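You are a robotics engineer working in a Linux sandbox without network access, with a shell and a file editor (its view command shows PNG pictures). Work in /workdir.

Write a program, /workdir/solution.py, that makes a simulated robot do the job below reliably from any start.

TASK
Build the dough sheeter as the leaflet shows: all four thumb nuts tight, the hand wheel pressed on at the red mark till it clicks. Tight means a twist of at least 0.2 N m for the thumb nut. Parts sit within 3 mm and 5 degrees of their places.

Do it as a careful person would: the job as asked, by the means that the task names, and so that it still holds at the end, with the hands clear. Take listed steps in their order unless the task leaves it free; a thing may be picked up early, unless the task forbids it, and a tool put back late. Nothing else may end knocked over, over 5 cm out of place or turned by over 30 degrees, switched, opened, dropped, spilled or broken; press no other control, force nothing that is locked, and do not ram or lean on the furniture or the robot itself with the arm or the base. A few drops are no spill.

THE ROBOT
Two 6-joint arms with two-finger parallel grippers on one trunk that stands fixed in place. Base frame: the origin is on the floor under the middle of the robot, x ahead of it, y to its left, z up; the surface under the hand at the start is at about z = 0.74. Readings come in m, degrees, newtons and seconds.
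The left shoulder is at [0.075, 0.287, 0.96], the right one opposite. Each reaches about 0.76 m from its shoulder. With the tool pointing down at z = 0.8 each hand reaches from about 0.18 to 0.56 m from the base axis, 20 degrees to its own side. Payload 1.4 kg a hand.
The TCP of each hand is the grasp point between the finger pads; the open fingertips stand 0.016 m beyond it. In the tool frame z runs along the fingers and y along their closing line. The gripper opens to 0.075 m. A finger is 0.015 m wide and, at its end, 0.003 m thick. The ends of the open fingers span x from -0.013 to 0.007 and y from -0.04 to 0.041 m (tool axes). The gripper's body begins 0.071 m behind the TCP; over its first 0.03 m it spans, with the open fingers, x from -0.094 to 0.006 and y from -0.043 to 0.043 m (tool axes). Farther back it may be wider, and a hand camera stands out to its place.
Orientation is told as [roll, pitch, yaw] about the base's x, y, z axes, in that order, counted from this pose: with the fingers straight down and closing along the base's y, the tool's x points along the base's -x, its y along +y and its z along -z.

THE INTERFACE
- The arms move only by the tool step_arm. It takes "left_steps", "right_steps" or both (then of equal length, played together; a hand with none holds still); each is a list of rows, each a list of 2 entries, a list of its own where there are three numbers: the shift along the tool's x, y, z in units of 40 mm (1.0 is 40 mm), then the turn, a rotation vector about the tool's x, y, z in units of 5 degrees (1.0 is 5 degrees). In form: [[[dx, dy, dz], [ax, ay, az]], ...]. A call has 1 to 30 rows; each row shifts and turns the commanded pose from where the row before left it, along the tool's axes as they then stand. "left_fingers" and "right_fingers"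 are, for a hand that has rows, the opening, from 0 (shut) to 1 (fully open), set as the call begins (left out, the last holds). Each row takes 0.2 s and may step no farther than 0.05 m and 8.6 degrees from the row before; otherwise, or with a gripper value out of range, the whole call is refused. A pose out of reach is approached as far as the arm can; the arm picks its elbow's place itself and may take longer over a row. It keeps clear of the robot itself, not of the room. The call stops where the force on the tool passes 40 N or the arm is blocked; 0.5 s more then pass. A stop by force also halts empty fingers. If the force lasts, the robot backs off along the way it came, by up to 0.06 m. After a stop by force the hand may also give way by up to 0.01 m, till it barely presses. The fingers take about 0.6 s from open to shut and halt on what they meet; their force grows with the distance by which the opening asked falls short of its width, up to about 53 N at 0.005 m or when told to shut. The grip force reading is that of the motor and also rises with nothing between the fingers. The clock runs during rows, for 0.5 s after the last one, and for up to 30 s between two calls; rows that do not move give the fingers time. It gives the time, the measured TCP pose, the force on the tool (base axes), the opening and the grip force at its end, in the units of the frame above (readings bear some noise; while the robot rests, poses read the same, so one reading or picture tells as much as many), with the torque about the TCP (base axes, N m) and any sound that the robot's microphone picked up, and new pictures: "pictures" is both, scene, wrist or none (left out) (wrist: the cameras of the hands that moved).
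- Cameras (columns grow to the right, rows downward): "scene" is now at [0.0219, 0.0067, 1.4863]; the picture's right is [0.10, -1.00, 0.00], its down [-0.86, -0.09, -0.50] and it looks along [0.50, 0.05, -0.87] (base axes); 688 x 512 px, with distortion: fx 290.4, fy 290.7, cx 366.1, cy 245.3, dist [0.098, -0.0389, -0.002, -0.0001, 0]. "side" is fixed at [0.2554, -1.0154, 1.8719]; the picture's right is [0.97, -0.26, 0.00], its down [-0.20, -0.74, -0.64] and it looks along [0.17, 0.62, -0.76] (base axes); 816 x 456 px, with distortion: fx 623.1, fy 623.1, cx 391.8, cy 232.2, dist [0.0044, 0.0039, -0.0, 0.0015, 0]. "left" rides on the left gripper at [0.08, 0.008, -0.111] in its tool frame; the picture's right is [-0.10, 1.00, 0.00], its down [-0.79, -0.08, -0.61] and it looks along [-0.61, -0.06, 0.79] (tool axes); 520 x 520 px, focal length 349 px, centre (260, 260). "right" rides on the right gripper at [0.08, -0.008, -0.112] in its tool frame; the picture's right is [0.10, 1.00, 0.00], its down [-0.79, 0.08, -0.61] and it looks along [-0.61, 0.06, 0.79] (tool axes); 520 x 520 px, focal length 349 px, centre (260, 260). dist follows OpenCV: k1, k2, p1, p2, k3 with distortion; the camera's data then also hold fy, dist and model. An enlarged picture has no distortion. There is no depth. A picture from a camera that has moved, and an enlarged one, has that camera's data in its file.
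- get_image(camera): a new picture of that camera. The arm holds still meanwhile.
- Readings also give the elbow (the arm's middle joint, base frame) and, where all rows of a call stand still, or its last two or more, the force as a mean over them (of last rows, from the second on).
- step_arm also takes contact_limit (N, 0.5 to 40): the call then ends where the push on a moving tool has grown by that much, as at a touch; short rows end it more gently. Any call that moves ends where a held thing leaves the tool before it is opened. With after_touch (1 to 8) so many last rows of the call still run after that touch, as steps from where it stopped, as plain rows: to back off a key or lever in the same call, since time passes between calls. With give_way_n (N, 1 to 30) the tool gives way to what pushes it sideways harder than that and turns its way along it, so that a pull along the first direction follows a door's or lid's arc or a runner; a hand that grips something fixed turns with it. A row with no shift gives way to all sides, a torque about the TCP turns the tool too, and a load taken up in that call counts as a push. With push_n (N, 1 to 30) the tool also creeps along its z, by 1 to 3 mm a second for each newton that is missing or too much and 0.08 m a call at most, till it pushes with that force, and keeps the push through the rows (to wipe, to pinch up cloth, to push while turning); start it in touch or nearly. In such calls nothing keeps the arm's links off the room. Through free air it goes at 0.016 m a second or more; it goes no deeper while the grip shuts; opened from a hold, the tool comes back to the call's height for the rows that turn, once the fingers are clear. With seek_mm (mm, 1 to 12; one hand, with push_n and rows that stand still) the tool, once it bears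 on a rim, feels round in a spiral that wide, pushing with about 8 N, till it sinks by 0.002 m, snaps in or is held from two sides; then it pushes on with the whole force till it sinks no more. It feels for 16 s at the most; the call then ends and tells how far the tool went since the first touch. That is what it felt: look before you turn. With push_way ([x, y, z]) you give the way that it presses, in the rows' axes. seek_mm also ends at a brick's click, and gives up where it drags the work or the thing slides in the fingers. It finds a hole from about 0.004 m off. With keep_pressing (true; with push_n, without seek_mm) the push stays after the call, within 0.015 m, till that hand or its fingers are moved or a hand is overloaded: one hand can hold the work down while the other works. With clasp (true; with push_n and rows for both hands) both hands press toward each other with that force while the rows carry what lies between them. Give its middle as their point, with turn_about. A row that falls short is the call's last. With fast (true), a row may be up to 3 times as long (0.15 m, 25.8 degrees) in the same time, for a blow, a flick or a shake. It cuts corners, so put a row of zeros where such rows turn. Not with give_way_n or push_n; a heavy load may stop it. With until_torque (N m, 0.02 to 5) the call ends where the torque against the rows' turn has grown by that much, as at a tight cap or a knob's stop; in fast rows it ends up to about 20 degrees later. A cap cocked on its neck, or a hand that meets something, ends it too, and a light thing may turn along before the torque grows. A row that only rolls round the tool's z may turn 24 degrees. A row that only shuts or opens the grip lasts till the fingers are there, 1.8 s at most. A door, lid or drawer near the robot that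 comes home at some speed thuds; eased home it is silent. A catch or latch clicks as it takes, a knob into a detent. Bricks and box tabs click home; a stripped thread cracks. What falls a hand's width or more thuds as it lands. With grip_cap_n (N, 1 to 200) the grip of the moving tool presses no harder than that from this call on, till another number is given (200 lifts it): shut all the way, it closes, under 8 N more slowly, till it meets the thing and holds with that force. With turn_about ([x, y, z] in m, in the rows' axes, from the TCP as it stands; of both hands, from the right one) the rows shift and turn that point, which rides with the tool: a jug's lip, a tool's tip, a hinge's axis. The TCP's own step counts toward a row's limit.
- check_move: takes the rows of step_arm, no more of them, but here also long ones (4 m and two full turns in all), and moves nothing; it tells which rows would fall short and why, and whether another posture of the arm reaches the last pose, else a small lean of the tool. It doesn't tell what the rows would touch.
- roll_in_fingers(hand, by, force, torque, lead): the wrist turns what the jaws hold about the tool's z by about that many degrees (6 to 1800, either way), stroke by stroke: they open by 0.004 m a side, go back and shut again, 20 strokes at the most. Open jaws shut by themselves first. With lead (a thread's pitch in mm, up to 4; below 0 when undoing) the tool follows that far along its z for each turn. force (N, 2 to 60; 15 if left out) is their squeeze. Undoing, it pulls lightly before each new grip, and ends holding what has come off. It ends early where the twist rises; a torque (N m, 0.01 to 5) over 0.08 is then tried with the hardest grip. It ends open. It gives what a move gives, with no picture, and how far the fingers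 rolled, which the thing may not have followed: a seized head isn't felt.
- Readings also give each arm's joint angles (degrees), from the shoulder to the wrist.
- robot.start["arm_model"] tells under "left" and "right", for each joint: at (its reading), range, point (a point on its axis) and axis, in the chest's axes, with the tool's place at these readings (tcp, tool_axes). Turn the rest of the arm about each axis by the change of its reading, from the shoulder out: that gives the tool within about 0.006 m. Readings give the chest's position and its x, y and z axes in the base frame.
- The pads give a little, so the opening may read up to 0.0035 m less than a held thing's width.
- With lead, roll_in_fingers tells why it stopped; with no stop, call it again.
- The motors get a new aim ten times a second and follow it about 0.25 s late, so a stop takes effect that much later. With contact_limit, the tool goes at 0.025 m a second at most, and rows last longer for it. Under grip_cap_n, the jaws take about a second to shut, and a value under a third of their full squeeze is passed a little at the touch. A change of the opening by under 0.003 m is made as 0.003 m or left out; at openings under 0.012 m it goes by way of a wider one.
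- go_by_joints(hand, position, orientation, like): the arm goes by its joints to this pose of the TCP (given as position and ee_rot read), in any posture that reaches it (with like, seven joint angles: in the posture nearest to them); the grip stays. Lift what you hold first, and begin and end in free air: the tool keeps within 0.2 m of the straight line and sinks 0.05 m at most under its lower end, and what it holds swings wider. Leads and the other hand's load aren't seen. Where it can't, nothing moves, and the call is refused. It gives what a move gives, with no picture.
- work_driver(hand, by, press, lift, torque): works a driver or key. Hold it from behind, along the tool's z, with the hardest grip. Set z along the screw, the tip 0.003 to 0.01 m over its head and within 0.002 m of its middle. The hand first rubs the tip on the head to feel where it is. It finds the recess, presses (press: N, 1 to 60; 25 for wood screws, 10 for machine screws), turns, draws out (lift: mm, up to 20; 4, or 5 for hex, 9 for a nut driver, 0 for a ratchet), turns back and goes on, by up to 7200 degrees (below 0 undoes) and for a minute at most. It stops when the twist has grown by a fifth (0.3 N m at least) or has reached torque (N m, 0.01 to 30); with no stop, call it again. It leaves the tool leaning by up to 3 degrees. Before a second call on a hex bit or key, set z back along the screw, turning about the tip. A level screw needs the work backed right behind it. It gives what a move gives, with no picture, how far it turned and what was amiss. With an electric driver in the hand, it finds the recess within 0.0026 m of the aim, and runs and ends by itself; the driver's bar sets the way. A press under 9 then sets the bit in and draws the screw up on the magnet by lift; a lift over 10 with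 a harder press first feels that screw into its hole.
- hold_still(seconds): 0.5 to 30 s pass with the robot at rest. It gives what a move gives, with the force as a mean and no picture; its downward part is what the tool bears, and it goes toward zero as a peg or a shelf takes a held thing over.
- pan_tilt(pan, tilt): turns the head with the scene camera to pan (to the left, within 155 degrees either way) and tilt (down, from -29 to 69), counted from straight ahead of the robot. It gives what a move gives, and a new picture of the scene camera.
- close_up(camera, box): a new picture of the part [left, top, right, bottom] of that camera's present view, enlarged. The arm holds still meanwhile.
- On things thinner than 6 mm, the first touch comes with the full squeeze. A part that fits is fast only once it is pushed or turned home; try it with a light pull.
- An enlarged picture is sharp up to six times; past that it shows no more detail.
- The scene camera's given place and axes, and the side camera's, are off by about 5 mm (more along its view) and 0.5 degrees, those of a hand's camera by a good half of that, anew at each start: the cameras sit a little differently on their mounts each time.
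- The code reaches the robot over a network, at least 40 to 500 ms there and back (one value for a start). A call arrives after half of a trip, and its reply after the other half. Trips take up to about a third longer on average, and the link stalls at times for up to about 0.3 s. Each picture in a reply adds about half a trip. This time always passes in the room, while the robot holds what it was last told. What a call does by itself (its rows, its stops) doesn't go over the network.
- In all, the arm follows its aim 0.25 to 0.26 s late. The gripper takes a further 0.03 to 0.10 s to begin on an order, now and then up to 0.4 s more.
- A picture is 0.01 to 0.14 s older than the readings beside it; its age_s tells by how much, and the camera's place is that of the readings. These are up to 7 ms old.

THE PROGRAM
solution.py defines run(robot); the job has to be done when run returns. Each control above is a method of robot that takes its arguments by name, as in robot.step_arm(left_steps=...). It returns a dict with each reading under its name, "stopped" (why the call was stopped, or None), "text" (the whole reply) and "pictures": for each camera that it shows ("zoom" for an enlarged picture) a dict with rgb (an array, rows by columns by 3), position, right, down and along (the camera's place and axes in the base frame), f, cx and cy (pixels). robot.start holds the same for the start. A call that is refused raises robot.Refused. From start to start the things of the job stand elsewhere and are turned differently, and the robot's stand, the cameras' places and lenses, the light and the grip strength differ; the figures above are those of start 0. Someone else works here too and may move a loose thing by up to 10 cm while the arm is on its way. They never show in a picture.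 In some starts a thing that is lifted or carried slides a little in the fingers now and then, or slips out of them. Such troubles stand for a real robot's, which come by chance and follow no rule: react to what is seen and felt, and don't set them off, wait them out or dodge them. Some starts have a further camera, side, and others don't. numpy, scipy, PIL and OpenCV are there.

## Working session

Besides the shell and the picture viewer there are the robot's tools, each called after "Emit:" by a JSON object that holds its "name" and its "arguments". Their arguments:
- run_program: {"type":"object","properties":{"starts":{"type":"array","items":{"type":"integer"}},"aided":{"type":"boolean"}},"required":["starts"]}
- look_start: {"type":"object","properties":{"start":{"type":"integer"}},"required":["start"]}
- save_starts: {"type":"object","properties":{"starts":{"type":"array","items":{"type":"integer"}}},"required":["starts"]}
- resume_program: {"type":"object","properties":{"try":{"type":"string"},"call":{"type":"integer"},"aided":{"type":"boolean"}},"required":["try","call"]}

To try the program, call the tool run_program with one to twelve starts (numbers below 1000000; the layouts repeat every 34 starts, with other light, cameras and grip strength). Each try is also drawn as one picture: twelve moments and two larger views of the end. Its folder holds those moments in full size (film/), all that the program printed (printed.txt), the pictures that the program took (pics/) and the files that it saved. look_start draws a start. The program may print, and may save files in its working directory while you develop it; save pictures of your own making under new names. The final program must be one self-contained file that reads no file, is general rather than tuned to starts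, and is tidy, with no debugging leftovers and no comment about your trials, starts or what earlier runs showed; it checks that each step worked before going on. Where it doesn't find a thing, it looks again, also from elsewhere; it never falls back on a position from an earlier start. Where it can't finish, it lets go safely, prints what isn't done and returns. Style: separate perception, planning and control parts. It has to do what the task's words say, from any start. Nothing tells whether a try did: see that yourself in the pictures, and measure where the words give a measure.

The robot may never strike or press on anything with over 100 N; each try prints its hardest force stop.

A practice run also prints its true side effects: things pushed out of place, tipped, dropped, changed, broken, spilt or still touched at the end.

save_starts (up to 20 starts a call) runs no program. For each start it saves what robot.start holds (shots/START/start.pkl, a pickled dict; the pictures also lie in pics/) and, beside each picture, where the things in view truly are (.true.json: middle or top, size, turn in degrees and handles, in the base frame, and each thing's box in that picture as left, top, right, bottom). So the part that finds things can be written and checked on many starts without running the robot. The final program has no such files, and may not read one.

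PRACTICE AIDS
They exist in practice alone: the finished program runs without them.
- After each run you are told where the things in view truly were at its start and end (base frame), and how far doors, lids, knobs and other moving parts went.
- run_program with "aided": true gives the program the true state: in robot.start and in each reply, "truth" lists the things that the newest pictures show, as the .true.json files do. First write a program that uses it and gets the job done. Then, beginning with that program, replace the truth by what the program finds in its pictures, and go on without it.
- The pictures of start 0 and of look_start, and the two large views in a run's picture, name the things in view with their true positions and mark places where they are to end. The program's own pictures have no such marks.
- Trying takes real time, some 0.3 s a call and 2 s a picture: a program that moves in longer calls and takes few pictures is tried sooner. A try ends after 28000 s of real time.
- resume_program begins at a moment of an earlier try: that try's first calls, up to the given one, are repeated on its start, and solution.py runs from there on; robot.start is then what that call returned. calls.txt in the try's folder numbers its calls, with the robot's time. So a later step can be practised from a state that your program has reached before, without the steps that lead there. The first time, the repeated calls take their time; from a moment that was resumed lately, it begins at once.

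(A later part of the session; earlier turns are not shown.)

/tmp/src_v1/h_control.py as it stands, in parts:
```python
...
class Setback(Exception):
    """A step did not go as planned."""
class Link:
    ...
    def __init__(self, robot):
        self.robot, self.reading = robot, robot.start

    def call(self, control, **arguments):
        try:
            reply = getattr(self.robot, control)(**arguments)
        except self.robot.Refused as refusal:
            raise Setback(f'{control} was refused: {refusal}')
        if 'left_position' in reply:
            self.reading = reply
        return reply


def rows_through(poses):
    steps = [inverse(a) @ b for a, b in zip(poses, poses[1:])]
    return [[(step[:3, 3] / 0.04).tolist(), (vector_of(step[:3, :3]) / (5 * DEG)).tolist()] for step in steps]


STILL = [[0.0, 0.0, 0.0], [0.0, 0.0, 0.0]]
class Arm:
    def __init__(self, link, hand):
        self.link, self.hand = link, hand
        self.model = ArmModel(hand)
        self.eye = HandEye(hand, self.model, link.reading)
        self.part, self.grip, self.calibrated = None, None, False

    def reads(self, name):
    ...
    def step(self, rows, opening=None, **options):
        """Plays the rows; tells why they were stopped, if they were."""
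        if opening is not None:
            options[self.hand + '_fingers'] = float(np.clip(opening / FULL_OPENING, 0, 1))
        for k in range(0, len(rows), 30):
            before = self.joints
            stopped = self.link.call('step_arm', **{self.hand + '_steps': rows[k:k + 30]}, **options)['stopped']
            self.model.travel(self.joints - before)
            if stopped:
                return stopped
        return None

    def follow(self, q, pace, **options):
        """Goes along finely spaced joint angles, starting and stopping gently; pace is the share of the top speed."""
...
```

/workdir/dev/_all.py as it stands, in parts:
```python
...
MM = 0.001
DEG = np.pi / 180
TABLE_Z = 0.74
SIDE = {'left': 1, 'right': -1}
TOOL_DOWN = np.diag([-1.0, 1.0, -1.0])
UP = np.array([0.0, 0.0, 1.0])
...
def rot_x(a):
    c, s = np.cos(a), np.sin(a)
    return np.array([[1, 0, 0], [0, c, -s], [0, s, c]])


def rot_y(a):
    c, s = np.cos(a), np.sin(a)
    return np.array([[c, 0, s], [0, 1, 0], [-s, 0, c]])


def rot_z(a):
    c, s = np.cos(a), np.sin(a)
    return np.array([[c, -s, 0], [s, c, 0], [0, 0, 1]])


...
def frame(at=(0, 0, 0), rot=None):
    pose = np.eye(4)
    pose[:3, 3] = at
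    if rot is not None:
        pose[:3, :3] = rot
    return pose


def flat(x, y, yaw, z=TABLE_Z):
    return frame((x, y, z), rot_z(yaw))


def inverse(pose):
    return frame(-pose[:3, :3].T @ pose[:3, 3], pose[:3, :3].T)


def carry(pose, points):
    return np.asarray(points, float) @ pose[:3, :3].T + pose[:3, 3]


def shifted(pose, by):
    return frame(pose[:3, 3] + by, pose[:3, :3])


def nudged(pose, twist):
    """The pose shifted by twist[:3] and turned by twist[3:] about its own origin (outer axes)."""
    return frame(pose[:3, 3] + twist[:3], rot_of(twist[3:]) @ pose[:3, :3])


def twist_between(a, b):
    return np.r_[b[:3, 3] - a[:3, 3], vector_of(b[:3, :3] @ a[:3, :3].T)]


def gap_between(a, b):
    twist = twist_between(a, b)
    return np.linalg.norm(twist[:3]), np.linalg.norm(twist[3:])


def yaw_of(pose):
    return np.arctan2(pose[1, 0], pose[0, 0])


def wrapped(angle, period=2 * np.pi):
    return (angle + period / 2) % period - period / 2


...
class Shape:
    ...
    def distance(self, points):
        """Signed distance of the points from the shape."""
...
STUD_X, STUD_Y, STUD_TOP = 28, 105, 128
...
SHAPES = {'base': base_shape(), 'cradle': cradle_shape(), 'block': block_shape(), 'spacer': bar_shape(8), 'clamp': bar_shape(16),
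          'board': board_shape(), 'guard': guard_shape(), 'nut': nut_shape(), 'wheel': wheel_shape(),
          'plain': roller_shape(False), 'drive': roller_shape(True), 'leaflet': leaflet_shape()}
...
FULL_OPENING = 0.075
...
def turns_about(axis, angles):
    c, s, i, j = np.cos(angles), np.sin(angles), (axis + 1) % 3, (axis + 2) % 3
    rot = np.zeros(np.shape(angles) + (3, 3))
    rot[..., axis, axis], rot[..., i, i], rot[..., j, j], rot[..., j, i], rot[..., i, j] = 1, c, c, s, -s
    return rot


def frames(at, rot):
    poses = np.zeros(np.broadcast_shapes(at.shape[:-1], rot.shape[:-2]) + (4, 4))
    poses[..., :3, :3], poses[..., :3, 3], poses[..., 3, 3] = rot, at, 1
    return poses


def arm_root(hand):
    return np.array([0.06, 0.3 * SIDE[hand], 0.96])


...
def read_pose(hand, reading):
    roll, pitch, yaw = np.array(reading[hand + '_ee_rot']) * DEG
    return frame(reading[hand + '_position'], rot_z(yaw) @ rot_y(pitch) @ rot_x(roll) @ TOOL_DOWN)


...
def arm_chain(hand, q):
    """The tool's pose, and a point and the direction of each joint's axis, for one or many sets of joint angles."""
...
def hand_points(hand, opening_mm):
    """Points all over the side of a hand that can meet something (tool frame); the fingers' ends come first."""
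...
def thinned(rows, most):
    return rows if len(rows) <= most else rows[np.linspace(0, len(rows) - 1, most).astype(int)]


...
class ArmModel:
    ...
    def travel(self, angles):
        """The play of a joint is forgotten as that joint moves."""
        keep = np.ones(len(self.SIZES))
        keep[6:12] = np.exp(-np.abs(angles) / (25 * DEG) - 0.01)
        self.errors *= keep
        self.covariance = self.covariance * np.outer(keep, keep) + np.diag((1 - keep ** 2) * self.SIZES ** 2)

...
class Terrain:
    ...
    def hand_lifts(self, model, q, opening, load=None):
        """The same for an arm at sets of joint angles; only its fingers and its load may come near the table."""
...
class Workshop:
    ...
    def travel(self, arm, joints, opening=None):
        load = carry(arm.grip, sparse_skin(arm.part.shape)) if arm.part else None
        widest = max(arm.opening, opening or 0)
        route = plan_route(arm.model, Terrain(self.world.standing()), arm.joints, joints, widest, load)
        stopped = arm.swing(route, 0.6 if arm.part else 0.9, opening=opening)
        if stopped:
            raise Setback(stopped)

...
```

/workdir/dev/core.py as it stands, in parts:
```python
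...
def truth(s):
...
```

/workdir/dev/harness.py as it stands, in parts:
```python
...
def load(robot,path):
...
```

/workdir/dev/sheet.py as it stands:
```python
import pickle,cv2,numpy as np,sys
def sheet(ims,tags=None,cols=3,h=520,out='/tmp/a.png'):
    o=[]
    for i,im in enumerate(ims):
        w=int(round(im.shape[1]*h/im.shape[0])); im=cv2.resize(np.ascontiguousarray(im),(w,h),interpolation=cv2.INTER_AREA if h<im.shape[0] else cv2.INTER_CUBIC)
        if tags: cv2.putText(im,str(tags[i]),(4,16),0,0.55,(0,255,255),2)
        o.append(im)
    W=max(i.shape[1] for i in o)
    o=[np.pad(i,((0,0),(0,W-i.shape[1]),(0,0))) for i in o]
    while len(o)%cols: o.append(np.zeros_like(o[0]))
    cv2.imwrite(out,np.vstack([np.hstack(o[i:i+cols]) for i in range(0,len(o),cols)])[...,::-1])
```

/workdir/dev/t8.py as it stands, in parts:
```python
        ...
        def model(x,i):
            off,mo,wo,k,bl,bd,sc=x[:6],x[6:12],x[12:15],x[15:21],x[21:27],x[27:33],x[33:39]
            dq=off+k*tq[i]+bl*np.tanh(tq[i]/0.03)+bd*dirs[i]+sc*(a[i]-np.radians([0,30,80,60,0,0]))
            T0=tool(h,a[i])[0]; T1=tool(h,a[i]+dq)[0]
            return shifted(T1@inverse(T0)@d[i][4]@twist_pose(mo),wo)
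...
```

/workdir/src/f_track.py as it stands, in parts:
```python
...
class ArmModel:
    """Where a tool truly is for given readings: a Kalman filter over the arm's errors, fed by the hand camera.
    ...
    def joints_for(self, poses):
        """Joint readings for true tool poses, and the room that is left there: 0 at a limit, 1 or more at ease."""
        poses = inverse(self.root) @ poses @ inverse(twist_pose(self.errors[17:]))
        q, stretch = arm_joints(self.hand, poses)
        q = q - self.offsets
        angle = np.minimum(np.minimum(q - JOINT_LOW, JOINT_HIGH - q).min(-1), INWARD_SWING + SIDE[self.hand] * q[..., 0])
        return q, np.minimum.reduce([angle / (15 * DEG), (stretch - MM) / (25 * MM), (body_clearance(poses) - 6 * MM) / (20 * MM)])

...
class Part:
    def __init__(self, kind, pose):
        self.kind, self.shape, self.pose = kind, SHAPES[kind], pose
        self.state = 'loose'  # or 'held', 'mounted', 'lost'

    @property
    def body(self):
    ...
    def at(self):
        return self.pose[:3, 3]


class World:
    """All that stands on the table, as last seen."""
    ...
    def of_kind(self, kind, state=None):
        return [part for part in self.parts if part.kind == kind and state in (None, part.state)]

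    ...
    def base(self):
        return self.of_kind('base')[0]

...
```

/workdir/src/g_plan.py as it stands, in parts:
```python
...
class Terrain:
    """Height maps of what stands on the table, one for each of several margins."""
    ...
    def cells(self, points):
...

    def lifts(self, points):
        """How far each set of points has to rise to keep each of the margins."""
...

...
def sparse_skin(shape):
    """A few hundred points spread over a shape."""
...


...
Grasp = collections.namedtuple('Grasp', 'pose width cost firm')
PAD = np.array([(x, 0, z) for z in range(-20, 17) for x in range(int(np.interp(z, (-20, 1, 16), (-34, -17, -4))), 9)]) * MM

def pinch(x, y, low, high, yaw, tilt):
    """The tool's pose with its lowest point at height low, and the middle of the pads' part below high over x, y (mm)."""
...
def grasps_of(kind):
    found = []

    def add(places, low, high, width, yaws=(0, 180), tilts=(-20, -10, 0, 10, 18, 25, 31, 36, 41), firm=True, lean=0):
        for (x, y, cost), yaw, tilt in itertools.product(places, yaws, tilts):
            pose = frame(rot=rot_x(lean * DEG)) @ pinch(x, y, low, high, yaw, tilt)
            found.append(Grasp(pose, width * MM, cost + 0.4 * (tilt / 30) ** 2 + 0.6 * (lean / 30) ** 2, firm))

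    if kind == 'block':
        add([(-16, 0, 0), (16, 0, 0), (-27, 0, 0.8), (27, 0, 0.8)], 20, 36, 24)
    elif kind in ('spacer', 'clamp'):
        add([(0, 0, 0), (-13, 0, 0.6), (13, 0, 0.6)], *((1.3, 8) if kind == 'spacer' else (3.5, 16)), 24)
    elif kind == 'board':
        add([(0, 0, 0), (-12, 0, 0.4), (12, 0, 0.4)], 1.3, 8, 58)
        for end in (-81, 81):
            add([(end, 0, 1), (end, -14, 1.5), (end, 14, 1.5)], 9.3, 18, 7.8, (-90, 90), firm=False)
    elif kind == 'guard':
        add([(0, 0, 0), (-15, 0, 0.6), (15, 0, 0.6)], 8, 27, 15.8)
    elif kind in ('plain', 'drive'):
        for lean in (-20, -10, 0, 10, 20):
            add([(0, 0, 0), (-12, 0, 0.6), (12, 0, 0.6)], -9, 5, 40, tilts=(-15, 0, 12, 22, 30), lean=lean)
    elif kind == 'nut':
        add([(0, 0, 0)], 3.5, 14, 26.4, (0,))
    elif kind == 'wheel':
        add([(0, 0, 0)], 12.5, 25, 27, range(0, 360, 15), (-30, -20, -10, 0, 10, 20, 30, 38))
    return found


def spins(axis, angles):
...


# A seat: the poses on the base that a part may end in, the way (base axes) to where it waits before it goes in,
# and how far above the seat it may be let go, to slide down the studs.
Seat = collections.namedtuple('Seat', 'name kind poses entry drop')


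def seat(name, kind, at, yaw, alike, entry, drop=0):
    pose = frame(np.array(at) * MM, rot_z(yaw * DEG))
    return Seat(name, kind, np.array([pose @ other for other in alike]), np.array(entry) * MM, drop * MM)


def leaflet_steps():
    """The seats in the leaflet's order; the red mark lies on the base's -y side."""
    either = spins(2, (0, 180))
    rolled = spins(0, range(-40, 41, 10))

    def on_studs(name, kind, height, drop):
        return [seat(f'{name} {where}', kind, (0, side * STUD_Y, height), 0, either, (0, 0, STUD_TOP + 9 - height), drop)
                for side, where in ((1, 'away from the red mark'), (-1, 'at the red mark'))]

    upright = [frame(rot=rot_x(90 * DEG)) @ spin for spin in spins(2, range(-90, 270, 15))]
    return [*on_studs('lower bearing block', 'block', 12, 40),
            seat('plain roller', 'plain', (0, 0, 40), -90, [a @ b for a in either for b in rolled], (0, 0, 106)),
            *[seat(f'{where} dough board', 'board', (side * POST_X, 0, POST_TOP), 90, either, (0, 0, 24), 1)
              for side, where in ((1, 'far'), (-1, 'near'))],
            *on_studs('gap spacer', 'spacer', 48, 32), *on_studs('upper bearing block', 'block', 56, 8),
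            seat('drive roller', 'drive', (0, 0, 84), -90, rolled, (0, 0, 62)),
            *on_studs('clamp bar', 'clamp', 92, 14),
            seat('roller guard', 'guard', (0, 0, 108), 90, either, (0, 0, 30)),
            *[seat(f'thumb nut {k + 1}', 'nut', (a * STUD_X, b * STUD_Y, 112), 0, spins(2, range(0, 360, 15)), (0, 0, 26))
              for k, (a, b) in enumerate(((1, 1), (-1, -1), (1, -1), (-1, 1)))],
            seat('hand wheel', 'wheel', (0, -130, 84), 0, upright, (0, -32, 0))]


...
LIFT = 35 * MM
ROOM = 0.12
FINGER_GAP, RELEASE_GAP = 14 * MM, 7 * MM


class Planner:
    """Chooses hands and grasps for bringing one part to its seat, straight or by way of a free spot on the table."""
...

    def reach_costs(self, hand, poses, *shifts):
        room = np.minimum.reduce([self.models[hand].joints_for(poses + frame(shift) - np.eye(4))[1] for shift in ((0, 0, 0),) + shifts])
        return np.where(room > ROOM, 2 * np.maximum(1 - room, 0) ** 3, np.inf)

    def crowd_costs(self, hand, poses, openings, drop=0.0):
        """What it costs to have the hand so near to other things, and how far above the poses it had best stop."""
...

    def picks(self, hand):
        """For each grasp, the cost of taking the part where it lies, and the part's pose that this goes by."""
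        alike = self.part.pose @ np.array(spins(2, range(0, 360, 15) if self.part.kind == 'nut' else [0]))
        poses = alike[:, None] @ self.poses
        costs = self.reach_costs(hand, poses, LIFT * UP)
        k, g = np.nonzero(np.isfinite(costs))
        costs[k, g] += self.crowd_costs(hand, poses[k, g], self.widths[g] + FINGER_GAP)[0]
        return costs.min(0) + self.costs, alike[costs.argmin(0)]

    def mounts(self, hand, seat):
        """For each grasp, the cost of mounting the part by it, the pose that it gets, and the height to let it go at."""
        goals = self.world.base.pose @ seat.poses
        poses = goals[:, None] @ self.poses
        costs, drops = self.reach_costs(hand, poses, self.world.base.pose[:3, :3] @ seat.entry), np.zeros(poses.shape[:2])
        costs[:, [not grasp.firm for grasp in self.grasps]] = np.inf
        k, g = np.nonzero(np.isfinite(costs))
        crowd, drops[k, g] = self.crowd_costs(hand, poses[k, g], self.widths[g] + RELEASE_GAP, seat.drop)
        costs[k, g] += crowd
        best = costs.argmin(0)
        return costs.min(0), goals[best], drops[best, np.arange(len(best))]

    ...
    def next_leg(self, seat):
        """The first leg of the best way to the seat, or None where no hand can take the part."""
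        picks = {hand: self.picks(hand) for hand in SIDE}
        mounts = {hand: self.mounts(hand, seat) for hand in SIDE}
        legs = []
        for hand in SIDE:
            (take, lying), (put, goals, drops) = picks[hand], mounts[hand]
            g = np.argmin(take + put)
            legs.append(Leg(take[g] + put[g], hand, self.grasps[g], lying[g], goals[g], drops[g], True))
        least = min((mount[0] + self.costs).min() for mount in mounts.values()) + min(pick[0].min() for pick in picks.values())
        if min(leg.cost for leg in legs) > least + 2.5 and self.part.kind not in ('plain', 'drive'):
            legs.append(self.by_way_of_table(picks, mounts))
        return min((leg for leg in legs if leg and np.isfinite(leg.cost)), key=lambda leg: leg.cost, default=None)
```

View /workdir/start0/pics/000_scene.png

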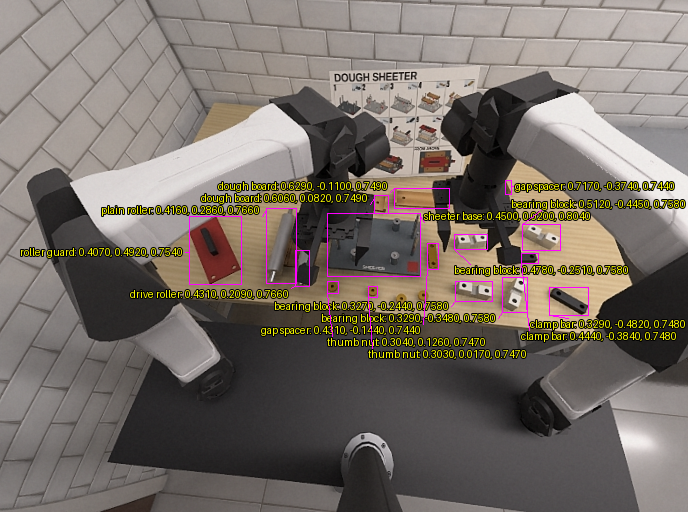

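```bash
cd /workdir; cp -r src /tmp/src_v2; python - <<'E'
import re
p='src/g_plan.py'; s=open(p).read()

s=s.replace("""            pose = frame(rot=rot_x(lean * DEG)) @ pinch(x, y, low, high, yaw, tilt)
            found.append(Grasp(pose, width * MM, cost + 0.4 * (tilt / 30) ** 2 + 0.6 * (lean / 30) ** 2, firm))
""","""            pose = frame(rot=rot_x(lean * DEG)) @ pinch(x, y, low, high, yaw, tilt)
            hand = hand_points('left', round(min(width + FINGER_GAP / MM, FULL_OPENING / MM)))
            if SHAPES[kind].distance(carry(pose, hand[hand[:, 2] < 0])).min() > 3 * MM:
                found.append(Grasp(pose, width * MM, cost + 0.4 * (tilt / 30) ** 2 + 0.6 * (lean / 30) ** 2, firm))
""")
s=s.replace("""        add([(-16, 0, 0), (16, 0, 0), (-27, 0, 0.8), (27, 0, 0.8)], 20, 36, 24)
""","""        add([(-16, 0, 0), (16, 0, 0), (-27, 0, 0.8), (27, 0, 0.8)], 20, 36, 24)
        add([(-24, 0, 1.5), (24, 0, 1.5)], 25, 36, 32.2, (-90, 90), STEEP_TILTS, firm=False)
""")
s=s.replace("9.3, 18, 7.8, (-90, 90), firm=False)","9.3, 18, 7.8, (-90, 90), STEEP_TILTS, firm=False)")
s=s.replace("""tilts=(-20, -10, 0, 10, 18, 25, 31, 36, 41), firm=True""","tilts=TILTS, firm=True")
s=s.replace("""PAD = np.array(""","""FINGER_GAP, RELEASE_GAP = 14 * MM, 7 * MM
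TILTS, STEEP_TILTS = (-20, -10, 0, 10, 18, 25, 31, 36, 41), (-45, -30, -10, 10, 25, 36, 41, 45)
PAD = np.array(""")
s=s.replace("ROOM = 0.12\nFINGER_GAP, RELEASE_GAP = 14 * MM, 7 * MM\n","ROOM = 0.12\n")
s=s.replace("add([(0, 0, 0)], 3.5, 14, 26.4, (0,))","add([(0, 0, 0)], 3.5, 14, 26.2, (0,))")

s=s.replace("""# A seat: the poses on the base that a part may end in, the way (base axes) to where it waits before it goes in,
# and how far above the seat it may be let go, to slide down the studs.
Seat = collections.namedtuple('Seat', 'name kind poses entry drop')


def seat(name, kind, at, yaw, alike, entry, drop=0):
    pose = frame(np.array(at) * MM, rot_z(yaw * DEG))
    return Seat(name, kind, np.array([pose @ other for other in alike]), np.array(entry) * MM, drop * MM)
""","""# A seat: the poses on the base that a part may end in, the way (base axes) to where it waits before it goes in,
# how far above the seat it may be let go, to slide down the studs, and by which angles it may lean then.
Seat = collections.namedtuple('Seat', 'name kind poses entry drop leans')
THREAD_LENGTH, THREAD_PITCH = 8 * MM, 1.25 * MM


def seat(name, kind, at, yaw, alike, entry, drop=0, leans=(0,)):
    pose = frame(np.array(at) * MM, rot_z(yaw * DEG))
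    return Seat(name, kind, np.array([pose @ other for other in alike]), np.array(entry) * MM, drop * MM, np.array(leans))
""")
s=s.replace("either, (0, 0, 24), 1)","either, (0, 0, 24), 2, (0, -3, 3, -6, 6))")
s=s.replace("(a * STUD_X, b * STUD_Y, 112), 0, spins(2, range(0, 360, 15)), (0, 0, 26))","(a * STUD_X, b * STUD_Y, 120), 0, spins(2, range(0, 360, 15)), (0, 0, 18), 2)")
s=s.replace("""        goals = self.world.base.pose @ seat.poses
        poses = goals[:, None] @ self.poses
        costs, drops = self.reach_costs(hand, poses, self.world.base.pose[:3, :3] @ seat.entry), np.zeros(poses.shape[:2])
""","""        goals = (self.world.base.pose @ seat.poses[:, None] @ np.array(spins(0, seat.leans))).reshape(-1, 4, 4)
        poses = goals[:, None] @ self.poses
        costs, drops = self.reach_costs(hand, poses, self.world.base.pose[:3, :3] @ seat.entry), np.zeros(poses.shape[:2])
        costs += np.tile(0.3 * np.abs(seat.leans), len(seat.poses))[:, None]
""")
s=s.replace("""        return costs.min(0) + self.costs, alike[costs.argmin(0)]
""","""        return costs.min(0) + self.costs + self.grudges(hand), alike[costs.argmin(0)]

    def grudges(self, hand):
        \"\"\"Extra costs for grasps like those that have failed on this part.\"\"\"
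        costs = np.zeros(len(self.poses))
        for failed in self.part.failures:
            if failed.hand == hand:
                costs += 0.5 + 2.5 * (np.abs(self.poses - failed.grasp.pose)[:, :3, :3].max((1, 2)) < 0.15)
        return costs
""")
s+='''

# A stroke for screwing: the hand, the tool's pose on the nut at its start, and the angle by which it then turns clockwise.
Stroke = collections.namedtuple('Stroke', 'cost hand start angle')
NUT_OPENING = 35 * MM


def plan_stroke(planner, preferred):
    """The longest easy stroke with which a hand can turn the planner's nut on its stud."""
    step, strokes = 10, []
    yaws = np.array(spins(2, range(0, -720, -step)))
    for hand, grasp in itertools.product(SIDE, planner.grasps):
        poses = frame(planner.part.at - THREAD_LENGTH * UP) @ yaws[:len(yaws) // 2] @ grasp.pose
        costs = planner.reach_costs(hand, poses, (THREAD_LENGTH + 0.015) * UP)
        rows = np.flatnonzero(np.isfinite(costs))
        costs[rows] += planner.crowd_costs(hand, poses[rows], np.full(len(rows), NUT_OPENING))[0]
        costs = np.tile(costs, 2)
        for first, count in itertools.product(rows, range(4, 19, 2)):
            cost = costs[first:first + count + 1].max() + grasp.cost + 150 / (count * step) + 0.3 * (hand != preferred)
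            strokes.append(Stroke(cost, hand, yaws[first] @ grasp.pose, count * step * DEG))
    return min((stroke for stroke in strokes if np.isfinite(stroke.cost)), key=lambda stroke: stroke.cost, default=None)


# A pull: the shut fingers are set down behind an edge of a part, with the tool at start, and drawn along way;
# the part is then expected at goal.
Pull = collections.namedtuple('Pull', 'cost hand start way goal')
PULL_STEP, PULL_STEPS = 10 * MM, 10


def hooks_on(planner, hand):
    """Tool poses and directions in which the shut fingers catch the planner's part, and the points that they catch."""
    part, own = planner.part, Terrain([planner.part])
    skin = carry(part.pose, sparse_skin(part.shape))
    xs, ys = (np.arange(low - 0.025, high + 0.025, 5 * MM) for low, high in zip(skin[:, :2].min(0), skin[:, :2].max(0)))
    tips = np.array([(x, y, TABLE_Z) for x in xs for y in ys])
    fingers = hand_points(hand, 0)[hand_points(hand, 0)[:, 2] > -0.03]
    outward = np.arctan2(*(part.at - arm_root(hand))[1::-1])
    for out, roll in itertools.product((15, 35, 46, 54), (-95, 95)):
        rot = rot_z(outward) @ rot_y(-out * DEG) @ rot_z(roll * DEG) @ TOOL_DOWN
        points = fingers @ rot.T
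        tip = points[points[:, 2] < points[:, 2].min() + 1.5 * MM].mean(0)
        points = tips[:, None] + points - tip
        rest = np.maximum(own.lifts(points)[:, 1] - Terrain.MARGINS[1], 0)
        points[..., 2] += rest[:, None]
        poses = frames(tips - tip + rest[:, None] * UP, rot)
        ease = planner.reach_costs(hand, poses, 0.02 * UP)
        for turn in range(-180, 180, 30) if out < 20 else range(-45, 46, 15):
            way, across = rot_z(outward + np.pi + turn * DEG)[:, :2].T
            moved = [points + 0.01 * way + side * across for side in (0, -5 * MM, 5 * MM)]
            bites = [own.maps[0][own.cells(p)] - p[..., 2] for p in moved]
            for k in np.flatnonzero(np.isfinite(ease) & (np.min([bite.max(1) for bite in bites], 0) > 3.5 * MM)):
                yield 0.3 * ease[k] + 0.2 * abs(np.sin(turn * DEG)), poses[k], way, moved[0][k][bites[0][k] > MM].mean(0)


def trailing(part, ways, catches):
    """The poses that a part takes step by step when it is drawn along the table by each of these points."""
    skin = carry(part.pose, sparse_skin(part.shape))
    centre = skin.mean(0)
    spread = np.linalg.norm((skin - centre)[:, :2], axis=1).mean() ** 2
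    places, yaws, poses = np.tile(centre, (len(ways), 1)), np.zeros(len(ways)), []
    for _ in range(PULL_STEPS):
        levers = np.cross(UP, np.einsum('nij,nj->ni', turns_about(2, yaws), catches - centre))
        offside = (levers * ways).sum(1)
        turns = PULL_STEP * (offside - np.clip(offside, -3 * MM, 3 * MM)) / (spread + (levers ** 2).sum(1))
        places, yaws = places + PULL_STEP * ways - turns[:, None] * levers, yaws + turns
        poses.append(frames(places, turns_about(2, yaws)) @ shifted(part.pose, -centre))
    return np.stack(poses, 1)


def plan_pull(planner):
    """The pull that best brings the planner's part to where a hand can take it."""
    part, terrain, pulls = planner.part, planner.terrain, []
    skin = thinned(sparse_skin(part.shape), 120)

    def crowding(poses):
        points = skin @ np.swapaxes(poses[..., :3, :3], -1, -2) + poses[..., None, :3, 3]
        return (terrain.lifts(points) > 0).mean(-1)

    for hand in SIDE:
        hooks = thinned(np.array(list(hooks_on(planner, hand)), object), 500)
        if not len(hooks):
            continue
        ease, starts, ways, catches = (np.array(list(column)) for column in hooks.T)
        goals = trailing(part, ways, catches)
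        turned = np.abs(np.arctan2(*np.moveaxis((goals @ inverse(part.pose))[..., 1::-1, 0], -1, 0)))
        crowd = crowding(goals)
        blocked = np.logical_or.accumulate((crowd > max(crowding(part.pose), 0.5)) | (turned > 50 * DEG), 1)
        k, n = np.nonzero(~blocked)
        room = np.max([model.joints_for(goals[k, n, None] @ thinned(planner.poses, 40))[1].max(1) for model in planner.models.values()], 0)
        costs = ease[k] - np.minimum(room, 1.2) + 1.5 * crowd[k, n] + 0.06 * n + 0.5 * turned[k, n]
        for best in np.argsort(costs)[:60]:
            way = ways[k[best]] * PULL_STEP * (n[best] + 1)
            path = np.array([shifted(starts[k[best]], share * way + 3 * MM * UP) for share in np.linspace(0, 1, 5)])
            cost = planner.reach_costs(hand, path[-1:])[0]
            if np.isfinite(cost):
                cost = costs[best] + 0.5 * planner.crowd_costs(hand, path, np.zeros(len(path)))[0].max()
            pulls.append(Pull(cost, hand, starts[k[best]], way, goals[k[best], n[best]]))
    return min((pull for pull in pulls if np.isfinite(pull.cost)), key=lambda pull: pull.cost, default=None)
'''
open(p,'w').write(s)
p='src/f_track.py'; s=open(p).read()
s=s.replace("""        self.state = 'loose'  # or 'held', 'mounted', 'lost'
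""","""        self.state = 'loose'  # or 'held', 'mounted', 'lost'
        self.failures = []
""")
open(p,'w').write(s)
E
cat > dev/p1.py <<'E'
from core import *
W=pickle.load(open('/tmp/worlds.pkl','rb'))
def world(s):
    w=World(np.array([(0.2,-0.6),(0.2,0.75),(0.95,0.75),(0.95,-0.6)],np.float32))
    f=sorted(glob.glob(f'/workdir/runs/*_start{s}/world.pkl'))
    if f: w.outline,L=pickle.load(open(f[-1],'rb'))
    else: L=W[s] if s in W else truth(s)
    for k,p in L:
        if k!='cradle': w.add(k,p)
    return w
if __name__=='__main__':
  for s in map(int,sys.argv[1:]):
    w=world(s); M={h:ArmModel(h) for h in SIDE}; out=[]; t0=time.time()
    for st in leaflet_steps():
        c=w.of_kind(st.kind,'loose')
        if not c:
            if st.kind!='nut': continue
            c=[w.add('nut',flat(0.3,0.2,0))]
        legs=[(Planner(w,M,p).next_leg(st),p) for p in c]
        leg,p=min(legs,key=lambda l:l[0].cost if l[0] else 99); o=st.kind[:3]+':'
        for k in range(7):
            if leg is None:
                P=Planner(w,M,p); t1=time.time(); pull=plan_pull(P)
                if pull is None or any(np.isfinite(P.picks(h)[0]).any() for h in SIDE):
                    o+='NONE(%.2f,%.2f,%s%s)'%(*p.at[:2],'' if any(np.isfinite(P.picks(h)[0]).any() for h in SIDE) else 'P','' if any(np.isfinite(P.mounts(h,st)[0]).any() for h in SIDE) else 'M'); p.pose=w.base.pose@st.poses[0]; break
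                o+='<%s%.1f %dmm %d° out%d %.0fs>'%(pull.hand[0],pull.cost,np.linalg.norm(pull.way)*1e3,wrapped(yaw_of(pull.goal)-yaw_of(p.pose))/DEG,np.arccos(-pull.start[2,2])/DEG,time.time()-t1); p.pose=pull.goal
            else:
                p.pose=leg.goal; o+=leg.hand[0].upper()+('' if leg.grasp.firm else '*')
                if leg.final: o+='%.1f'%leg.cost+('/%d'%round(np.arccos(min(leg.goal[2,2],1))/DEG) if st.kind=='board' else ''); break
            leg=Planner(w,M,p).next_leg(st)
        p.state='mounted'
        if st.kind=='nut':
            k=plan_stroke(Planner(w,M,p),leg.hand if leg else None); o+='(NOSTROKE)' if k is None else '(%s%d t%d %.1f)'%(k.hand[0],round(k.angle/DEG),round(np.arccos(-k.start[2,2])/DEG),k.cost); p.pose=shifted(p.pose,-THREAD_LENGTH*UP)
        out.append(o)
    print(s,w.base.at[:2].round(2),' '.join(out),'%.0fs'%(time.time()-t0),flush=True)
E
export OMP_NUM_THREADS=1; (python dev/p1.py 2 4 5 6 7 > /tmp/o1 2>&1 &); python dev/p1.py 10 14 17 18 13 2>&1; sleep 5; cat /tmp/o1
```

```text
10 [0.55 0.16] blo:L2.3 blo:R2.5 pla:L0.3 boa:L*L5.3/6 boa:R*L1.6/0 spa:L1.3 spa:R2.8 blo:RL0.3 blo:R1.2 dri:L0.1 cla:L1.9 cla:R2.5 gua:L0.6 nut:L0.4(l120 t31 3.3) nut:L0.4(l120 t31 3.3) nut:L0.7(l80 t41 4.2) nut:L0.1(l180 t10 2.5) 13s
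14 [0.49 0.21] blo:L1.5 blo:L2.0 pla:L0.7 boa:L*L1.6/0 boa:R*L0.8/0 spa:L1.2 spa:L1.3 blo:L1.0 blo:R1.2 dri:L0.2 cla:L1.9 cla:R2.4 gua:L1.7 nut:L0.1(l180 t10 2.5) nut:L0.1(l180 t10 2.5) nut:L0.2(l140 t25 3.0) nut:L0.1(l180 t0 2.4) whe:<r-0.1 99mm 0° out46 4s>RR0.5 13s
17 [0.51 0.12] blo:RL1.5 blo:R2.0 pla:L0.3 boa:R*L1.9/0 boa:L*L0.9/0 spa:L1.3 spa:R1.6 blo:RL0.3 blo:<r-0.6 60mm 12° out54 2s>R*R0.7 dri:L0.1 cla:L1.4 cla:R1.8 gua:L0.2 nut:L0.1(l180 t10 2.6) nut:L0.3(l120 t25 3.2) nut:L0.5(l100 t36 3.8) nut:L0.1(l180 t0 2.4) 11s
18 [0.55 0.07] blo:L2.0 blo:R2.0 pla:L0.7 boa:L*L4.8/6 boa:R*R1.7/0 spa:RL1.3 spa:R1.9 blo:L0.6 blo:R0.7 dri:L0.3 cla:RL1.5 cla:<r-0.9 30mm 19° out46 2s>R1.9 gua:L0.9 nut:L0.4(l120 t31 3.4) nut:R0.5(r120 t36 3.4) nut:R0.8(r80 t41 4.2) nut:L0.1(l180 t10 2.6) 12s
13 [0.45 0.17] blo:L1.6 blo:R2.0 pla:L0.3 boa:L*L1.6/0 boa:L*L1.6/0 spa:L2.6 spa:<r-1.1 20mm 5° out35 3s>R1.7 blo:RL0.2 blo:R0.6 dri:L0.1 cla:L2.1 cla:R1.7 gua:L0.1 nut:L0.1(l180 t0 2.4) nut:L0.2(l180 t0 2.5) nut:L0.2(l180 t10 2.6) nut:L0.1(l180 t0 2.4) 13s
2 [0.45 0.22] blo:L1.5 blo:L1.6 pla:L0.3 boa:L2.1/0 boa:L*L0.8/0 spa:L1.1 spa:<r5.5 49mm 42° out54 2s><r1.9 60mm 45° out54 3s><r-0.3 49mm 0° out46 2s>R2.4 blo:RL0.3 blo:R1.0 dri:L0.1 cla:L1.7 cla:L2.2 gua:L0.4 nut:L0.1(l180 t0 2.4) nut:L0.1(l180 t0 2.4) nut:L0.2(l180 t10 2.5) nut:L0.1(l180 t0 2.4) whe:R0.8 18s
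4 [0.45 0.17] blo:L1.5 blo:L1.6 pla:L0.3 boa:L*L1.6/0 boa:L*L1.6/0 spa:L2.7 spa:R1.9 blo:L1.9 blo:R0.6 dri:L0.1 cla:RL1.3 cla:R2.7 gua:<l-1.1 20mm 2° out14 13s>L0.2 nut:L0.1(l180 t0 2.4) nut:L0.2(l180 t10 2.5) nut:L0.2(l160 t10 2.7) nut:L0.1(l180 t0 2.4) 20s
5 [0.51 0.19] blo:L1.5 blo:R2.4 pla:L0.5 boa:R*L2.1/0 boa:L*L1.2/0 spa:L2.8 spa:NONE(0.76,-0.13,P) blo:RL0.3 blo:R1.1 dri:L0.1 cla:L1.8 cla:L2.2 gua:L0.5 nut:L0.1(l160 t10 2.7) nut:L0.2(l180 t10 2.6) nut:L0.3(l120 t36 3.4) nut:L0.1(l180 t0 2.5) 13s
6 [0.4  0.18] blo:L1.5 blo:R2.0 pla:L0.3 boa:L1.2/0 boa:L1.9/0 spa:L1.3 spa:R1.7 blo:L1.6 blo:R0.6 dri:L0.1 cla:RL1.4 cla:<r-1.1 10mm -7° out14 3s>R1.9 gua:L0.5 nut:L0.1(l180 t0 2.4) nut:L0.2(l180 t0 2.4) nut:L5.3(l180 t10 2.5) nut:L5.3(l180 t0 2.4) 11s
```

```bash
cd /workdir; cat > /tmp/t.py <<'E'
import sys; sys.path.insert(0,'/workdir/dev')
from p1 import *
m=ArmModel('right'); T=Terrain([])
f=hand_points('right',0); f=f[f[:,2]>-0.03]
for roll in (-115,-95,-60,0,60,95,115):
  o=[]
  for out in (35,40,46,50,54,57,60,64):
    rot=rot_y(-out*DEG)@rot_z(roll*DEG)@TOOL_DOWN; P=f@rot.T; tip=P[P[:,2]<P[:,2].min()+1.5*MM].mean(0)
    d=np.arange(0.5,0.8,0.001); poses=frames(np.column_stack([0.06+d,-0.3+0*d,0.74+0*d])-tip,rot); q,r=m.joints_for(poses)
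    ok=np.flatnonzero(r>0)
    if len(ok): o.append('%d:%.3f(%.0f)'%(out,d[ok[-1]],T.hand_lifts(m,q[ok[-1:]],0)[0,0]*1e3))
  print(roll,*o)
w=world(5); p=max(w.of_kind('spacer'),key=lambda p:p.at[0]); print(p.at,yaw_of(p.pose)/DEG,np.linalg.norm((p.at-arm_root('right'))[:2]))
E
python /tmp/t.py
```

```text
-115 35:0.693(-13) 40:0.709(-4) 46:0.725(6) 50:0.732(14) 54:0.740(21) 57:0.745(26) 60:0.732(32) 64:0.710(35)
-95 35:0.682(-28) 40:0.698(-21) 46:0.716(-12) 50:0.727(-6) 54:0.736(0) 57:0.742(5) 60:0.747(9) 64:0.751(16)
-60 35:0.658(-36) 40:0.677(-29) 46:0.697(-22) 50:0.710(-17) 54:0.722(-11) 57:0.730(-7) 60:0.737(-3) 64:0.744(5)
0 35:0.639(-40) 40:0.660(-28) 46:0.683(-13) 50:0.697(-2) 54:0.711(8) 57:0.720(16) 60:0.729(23) 64:0.739(34)
60 35:0.658(-36) 40:0.677(-29) 46:0.697(-22) 50:0.710(-17) 54:0.722(-11) 57:0.730(-7) 60:0.737(-3) 64:0.744(3)
95 35:0.682(-28) 40:0.698(-21) 46:0.716(-12) 50:0.727(-6) 54:0.736(0) 57:0.742(5) 60:0.747(9) 64:0.751(16)
115 35:0.693(-13) 40:0.709(-4) 46:0.725(6) 50:0.732(14) 54:0.740(21) 57:0.745(26) 60:0.732(32) 64:0.710(35)
[ 0.758 -0.133  0.74 ] 99.0 0.7176997979656954
```

```bash
cd /workdir; python - <<'E'
p='src/g_plan.py'; s=open(p).read()
a=s.index("# A pull: the shut fingers"); b=s.index("def trailing(")
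s=s[:a]+'''# A pull: the shut fingers are set down behind an edge of a part or on its top, with the tool at start, pressed down
# with a force and drawn along way; the part is then expected at goal.
Pull = collections.namedtuple('Pull', 'cost hand start press way goal')
PULL_STEP, PULL_STEPS = 10 * MM, 10
HOOK_PRESS, TOP_PRESS = 3, 8


def catches_on(planner, hand):
    """The ways in which the shut fingers can catch the planner's part: cost, tool pose, press, direction, point caught."""
    part, own = planner.part, Terrain([planner.part])
    skin = carry(part.pose, sparse_skin(part.shape))
    low, high = skin[:, :2].min(0) - 0.025, skin[:, :2].max(0) + 0.025
    tips = np.array([(x, y, TABLE_Z) for x in np.arange(low[0], high[0], 4 * MM) for y in np.arange(low[1], high[1], 4 * MM)])
    tips = thinned(tips[own.maps[-1][own.cells(tips)] > TABLE_Z], 1000)
    tops = own.maps[0][own.cells(tips[:, None] + 6 * MM * BALL)]
    fingers = hand_points(hand, 0)[hand_points(hand, 0)[:, 2] > -0.03]
    outward = np.arctan2(*(part.at - arm_root(hand))[1::-1])
    for out, roll in itertools.product((15, 35, 44, 50, 54), (-95, 95)):
        rot = rot_z(outward) @ rot_y(-out * DEG) @ rot_z(roll * DEG) @ TOOL_DOWN
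        points = fingers @ rot.T
        tip = points[points[:, 2] < points[:, 2].min() + 1.5 * MM].mean(0)
        points = tips[:, None] + points - tip
        rest = np.maximum(own.lifts(points)[:, 1] - Terrain.MARGINS[1], 0)
        points[..., 2] += rest[:, None]
        poses = frames(tips - tip + rest[:, None] * UP, rot)
        costs = 0.3 * planner.reach_costs(hand, poses, least=0)
        on_top = (np.abs(tops - TABLE_Z - rest[:, None]).max(1) < MM) & (out <= 50)
        for turn in range(-180, 180, 30) if out < 20 else range(-45, 46, 15):
            way, across = rot_z(outward + np.pi + turn * DEG)[:, :2].T
            moved = [points + 0.01 * way + side * across for side in (0, -5 * MM, 5 * MM)]
            bites = [own.maps[0][own.cells(p)] - p[..., 2] for p in moved]
            hooked = np.min([bite.max(1) for bite in bites], 0) > 3.5 * MM
            for k in np.flatnonzero(np.isfinite(costs) & hooked):
                yield costs[k] + 0.2 * abs(np.sin(turn * DEG)), poses[k], HOOK_PRESS, way, moved[0][k][bites[0][k] > MM].mean(0)
            for k in np.flatnonzero(np.isfinite(costs) & on_top & ~hooked & (turn == 0)):
                yield costs[k] + 1.5, poses[k], TOP_PRESS, way, tips[k]


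'''+s[b:]
s=s.replace("""        hooks = thinned(np.array(list(hooks_on(planner, hand)), object), 500)
        if not len(hooks):
            continue
        ease, starts, ways, catches = (np.array(list(column)) for column in hooks.T)
        goals = trailing(part, ways, catches)
""","""        catches = thinned(np.array(list(catches_on(planner, hand)), object), 400)
        if not len(catches):
            continue
        ease, starts, presses, ways, points = (np.array(list(column)) for column in catches.T)
        goals = trailing(part, ways, points)
""")
s=s.replace("pulls.append(Pull(cost, hand, starts[k[best]], way, goals[k[best], n[best]]))","pulls.append(Pull(cost, hand, starts[k[best]], int(presses[k[best]]), way, goals[k[best], n[best]]))")
s=s.replace("cost = planner.reach_costs(hand, path[-1:])[0]","cost = planner.reach_costs(hand, path[-1:], least=0)[0]")
s=s.replace("""    def reach_costs(self, hand, poses, *shifts):""","""    def reach_costs(self, hand, poses, *shifts, least=ROOM):""").replace("np.where(room > ROOM, 2 *","np.where(room > least, 2 *")
s=s.replace("""        k, n = np.nonzero(~blocked)
""","""        k, n = np.nonzero(~blocked & (np.arange(PULL_STEPS) > 0))
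""")
open(p,'w').write(s)
E
sed -i "s/%dmm %d° out%d %.0fs>'%(pull.hand\[0\],pull.cost,/%dN %dmm %d° out%d %.0fs>'%(pull.hand[0],pull.cost,pull.press,/" dev/p1.py
export OMP_NUM_THREADS=1; (python dev/p1.py 2 4 5 6 7 > /tmp/o1 2>&1 &); python dev/p1.py 9 14 16 17 18 13 2>&1 | grep -o "^[0-9]* \|[a-z]*:<.*>[^ ]*\|[a-z]*:NONE[^ ]*" | tr '\n' ' '; sleep 5; cat /tmp/o1| grep -o "^[0-9]* \|[a-z]*:<.*>[^ ]*\|[a-z]*:NONE[^ ]*\|Error.*"
```

```text
9  cla:<r-1.0 3N 20mm 16° out44 3s>R1.8 14  whe:<r-0.1 3N 99mm 0° out50 5s>RR0.5 16  cla:<r-1.1 3N 20mm -2° out35 3s>R2.1 17  blo:<r-0.5 3N 60mm 0° out50 2s>R*R0.7 18  cla:<r-0.9 3N 39mm 15° out50 2s>R1.9 13  spa:<r-1.0 3N 20mm 5° out35 2s>R1.7 2 
spa:<l2.7 8N 100mm 29° out50 3s><l-1.0 3N 30mm 0° out44 3s><r-1.1 3N 20mm 0° out44 3s><r-1.1 3N 20mm 0° out44 3s>L4.5
4 
gua:<l-1.1 3N 20mm 3° out14 5s>L0.2
5 
spa:<r2.4 8N 99mm -44° out50 2s>R3.1
6 
cla:<r-1.1 3N 20mm -6° out14 2s>R1.8
7 
spa:<r-0.8 3N 30mm -26° out35 2s>R2.5
```

```bash
cd /workdir; python - <<'E'
p='src/g_plan.py'; s=open(p).read()
s=s.replace("""    def picks(self, hand):
        \"\"\"For each grasp, the cost of taking the part where it lies, and the part's pose that this goes by.\"\"\"
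        alike = self.part.pose @ np""","""    def picks(self, hand, lying):
        \"\"\"For each grasp, the cost of taking the part where it lies so, and the part's pose that this goes by.\"\"\"
        alike = lying @ np""")
s=s.replace("picks = {hand: self.picks(hand) for hand in SIDE}","picks = {hand: self.picks(hand, self.part.pose) for hand in SIDE}")
s=s.replace("""        for best in np.argsort(costs)[:60]:
""","""        order = np.argsort(costs)
        for best in np.r_[order[:25], thinned(order[25:len(order) // 2], 45)].astype(int):
""")
s=s.replace("""                cost = costs[best] + 0.5 * planner.crowd_costs(hand, path, np.zeros(len(path)))[0].max()
""","""                cost = costs[best] + 0.5 * planner.crowd_costs(hand, path, np.zeros(len(path)))[0].max()
            if np.isfinite(cost):
                cost += 0.4 * min(7, *(planner.picks(other, goals[k[best], n[best]])[0].min() for other in SIDE))
""")
open(p,'w').write(s)

p='src/h_control.py'; s=open(p).read()
s=s.replace("""        self.part, self.grip, self.calibrated = None, None, False
""","""        self.part, self.grip, self.leg, self.calibrated = None, None, None, False
""")
s=s.replace("""            self.model.travel(self.joints - before)
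            if stopped:
""","""            self.model.travel(self.joints - before)
            if self.part and abs(self.opening - self.leg.grasp.width) > 5.5 * MM:
                self.part.state, self.part.pose, self.part = 'lost', self.pose @ self.grip, None
                raise Setback('the part slipped out of the fingers')
            if stopped:
""")
s+='''
    def nudge(self, shift, count=1, press=None, rests=0):
        """Shifts the commanded pose count times, whatever holds the tool back; with press, bears down meanwhile."""
        to_tool = self.pose[:3, :3].T
        options = {'push_n': press, 'push_way': (to_tool @ -UP).tolist()} if press else {}
        return self.step([[(to_tool @ shift / 0.04).tolist(), STILL[1]]] * count + [STILL] * rests, **options)

    def twirl(self, poses, opening, **options):
        """Opens or shuts the fingers, then takes the tool through true poses, one to a row."""
        read = arm_chain(self.hand, self.model.joints_for(poses)[0]).tool
        here = read_pose(self.hand, self.link.reading)
        lead_in = int(gap_between(here, read[0])[1] / (8 * DEG)) + 1
        approach = [nudged(here, twist_between(here, read[0]) * k / lead_in) for k in range(lead_in)]
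        return self.step([STILL] + rows_through([*approach, *read]), opening, **options)
'''
s=s.replace("""        self.robot, self.reading = robot, robot.start
""","""        self.robot, self.reading, self.heard = robot, robot.start, ''
""")
s=s.replace("""            self.reading = reply
""","""            self.reading = reply
        self.heard += str(reply.get('heard') or '')
""")
open(p,'w').write(s)
E
sed -i 's/P.picks(h)/P.picks(h,p.pose)/g' dev/p1.py
export OMP_NUM_THREADS=1; (python dev/p1.py 2 5 7 > /tmp/o1 2>&1 &); python dev/p1.py 14 16 17 18 2>&1 | grep -o "^[0-9]* \|[a-z]*:<.*>[^ ]*\|[a-z]*:NONE[^ ]*" | tr '\n' ' '; sleep 5; cat /tmp/o1| grep -o "^[0-9]* \|[a-z]*:<.*>[^ ]*\|[a-z]*:NONE[^ ]*\|Error.*"; grep -A3 -B3 "until_torque" runs/018*/log.txt | tail -32 | cut -c1-260; grep -h "heard" runs/*/texts.txt | sort | uniq -c
```

```text
14  whe:<r0.2 3N 99mm 0° out50 5s>RR0.5 16  cla:<r-1.1 3N 20mm -2° out35 5s>R2.1 17  blo:<r0.3 3N 60mm -48° out54 3s>R1.5 18  cla:<r-0.8 3N 60mm 7° out50 3s>R1.8 2 
spa:<l5.5 8N 100mm 29° out50 3s><r-0.5 3N 29mm 11° out44 4s>L2.3
5 
spa:<r3.1 8N 99mm -47° out50 2s>R3.1
7 
spa:<r-0.6 3N 70mm 0° out35 3s>R1.9
  #464 741s l step n22 [379.3 275.8 877.6] [0.7 1.8 -123.6] F [4 1 -3] T [0.08 0.27 0.06] w25.4 g55 {'until_torque': 0.3, 'left_fingers': 0.0}  
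NUT [([0.378, 0.276, 0.865], -76.0, 0)]
  #466 747s l step n22 [375.6 273.5 875.9] [0.1 -0.4 24.7] F [1 -0 -0] T [0.00 0.00 0.01] w34.4 g0 {'left_fingers': 0.453}  
  #467 752s l step n22 [380.0 277.0 877.4] [0.6 1.8 -123.3] F [2 1 -4] T [0.05 -0.20 0.00] w25.4 g55 {'until_torque': 0.3, 'left_fingers': 0.0}  
  #468 758s l step n22 [375.7 273.4 875.1] [0.2 -0.6 24.6] F [1 0 0] T [0.00 0.00 0.02] w34.4 g0 {'left_fingers': 0.453}  
  #469 763s l step n22 [379.7 276.7 876.6] [1.0 1.9 -123.8] F [1 1 -5] T [0.10 -0.02 0.02] w25.4 g55 {'until_torque': 0.3, 'left_fingers': 0.0}  
  #470 769s l step n22 [376.2 273.3 874.8] [0.0 -0.2 25.4] F [1 1 -0] T [0.01 0.00 -0.03] w34.4 g0 {'left_fingers': 0.453}  
  #471 774s l step n22 [379.9 276.8 876.3] [0.9 2.1 -123.5] F [1 2 0] T [-0.15 -0.08 0.05] w25.4 g55 {'until_torque': 0.3, 'left_fingers': 0.0}  
NUT [([0.378, 0.276, 0.864], -165.0, 0)]
  #473 780s l step n22 [374.3 273.6 874.5] [0.0 -0.3 24.5] F [2 0 -0] T [0.01 0.00 -0.01] w34.4 g0 {'left_fingers': 0.453}  
  #474 785s l step n22 [380.5 277.4 876.1] [0.5 2.0 -123.5] F [2 3 -1] T [-0.20 -0.14 0.05] w25.4 g55 {'until_torque': 0.3, 'left_fingers': 0.0}  
  #475 790s l step n22 [376.0 271.9 873.8] [-0.1 -0.6 25.0] F [2 0 -0] T [-0.02 0.03 -0.04] w34.4 g0 {'left_fingers': 0.453}  
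  #476 796s l step n22 [380.3 277.5 875.1] [0.9 1.8 -124.1] F [3 0 -2] T [0.07 0.15 0.05] w25.6 g54 {'until_torque': 0.3, 'left_fingers': 0.0}  
  #477 801s l step n22 [375.0 273.5 873.4] [0.2 -0.3 25.1] F [2 -0 -1] T [-0.02 0.03 -0.05] w33.5 g0 {'left_fingers': 0.453}  
  #478 807s l step n22 [380.3 277.4 874.8] [0.7 2.2 -123.6] F [2 2 -1] T [0.11 0.11 0.03] w25.4 g56 {'until_torque': 0.3, 'left_fingers': 0.0}  
NUT [([0.378, 0.276, 0.862], 105.0, 0)]
  #480 813s l step n22 [375.0 272.2 872.9] [-0.3 -0.2 24.9] F [1 0 -1] T [-0.03 -0.01 0.00] w34.4 g0 {'left_fingers': 0.453}  
  #481 818s l step n22 [380.5 277.2 874.4] [0.7 2.0 -123.2] F [1 2 -4] T [-0.18 -0.13 0.05] w25.4 g54 {'until_torque': 0.3, 'left_fingers': 0.0}  
  #482 824s l step n22 [375.0 272.6 872.5] [-0.3 -0.3 24.6] F [-0 1 -0] T [-0.02 0.02 0.00] w34.4 g0 {'left_fingers': 0.453}  
  #483 829s l step n22 [380.4 277.2 873.9] [0.7 1.9 -123.7] F [2 2 -1] T [-0.20 -0.17 0.04] w25.6 g54 {'until_torque': 0.3, 'left_fingers': 0.0}  
  #484 834s l step n22 [375.1 272.5 871.8] [0.1 -0.4 24.8] F [1 -1 0] T [0.01 -0.02 -0.03] w34.4 g0 {'left_fingers': 0.453}  
  #485 840s l step n22 [380.3 277.2 873.5] [0.7 1.6 -123.4] F [2 2 -1] T [-0.17 -0.17 0.06] w25.4 g55 {'until_torque': 0.3, 'left_fingers': 0.0}  
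NUT [([0.378, 0.276, 0.86], 16.0, 0)]
  #487 846s l step n22 [375.8 273.1 871.2] [0.0 -0.7 24.7] F [0 0 0] T [-0.02 0.01 -0.03] w34.4 g0 {'left_fingers': 0.453}  
  #488 851s l step n22 [379.8 276.9 872.4] [1.0 1.9 -124.0] F [3 2 -0] T [0.14 0.30 0.06] w25.4 g55 {'until_torque': 0.3, 'left_fingers': 0.0}  
  #489 856s l step n22 [375.2 273.6 871.6] [0.1 -0.3 25.2] F [2 -0 -0] T [-0.01 0.00 0.01] w34.4 g0 {'left_fingers': 0.453}  
  #490 862s l step n22 [380.1 277.0 872.8] [0.9 2.0 -123.3] F [4 2 0] T [0.04 0.27 0.13] w25.4 g55 {'until_torque': 0.3, 'left_fingers': 0.0}  
  #491 867s l step n22 [375.3 272.4 869.0] [0.0 -0.1 24.6] F [1 -0 1] T [0.00 0.01 -0.01] w34.4 g0 {'left_fingers': 0.453}  
  #492 870s l step n22 [373.6 275.2 868.8] [0.7 -0.2 2.0] F [0 1 -0] T [-0.27 0.07 -0.06] w25.6 g55 {'until_torque': 0.3, 'left_fingers': 0.0} stopped in row 6 (left hand): the torque grew by the amount asked; the commanded pose is now the measured one {'stopp
NUT [([0.378, 0.276, 0.859], 52.0, 0)]
CHECKPOINT t call 493
  #494 871s l step n3 [373.8 274.5 869.2] [0.7 -0.2 1.4] F [1 1 1] T [-0.13 0.07 0.25] w25.6 g55   
      1 heard: snap
      1 heard: thud
```

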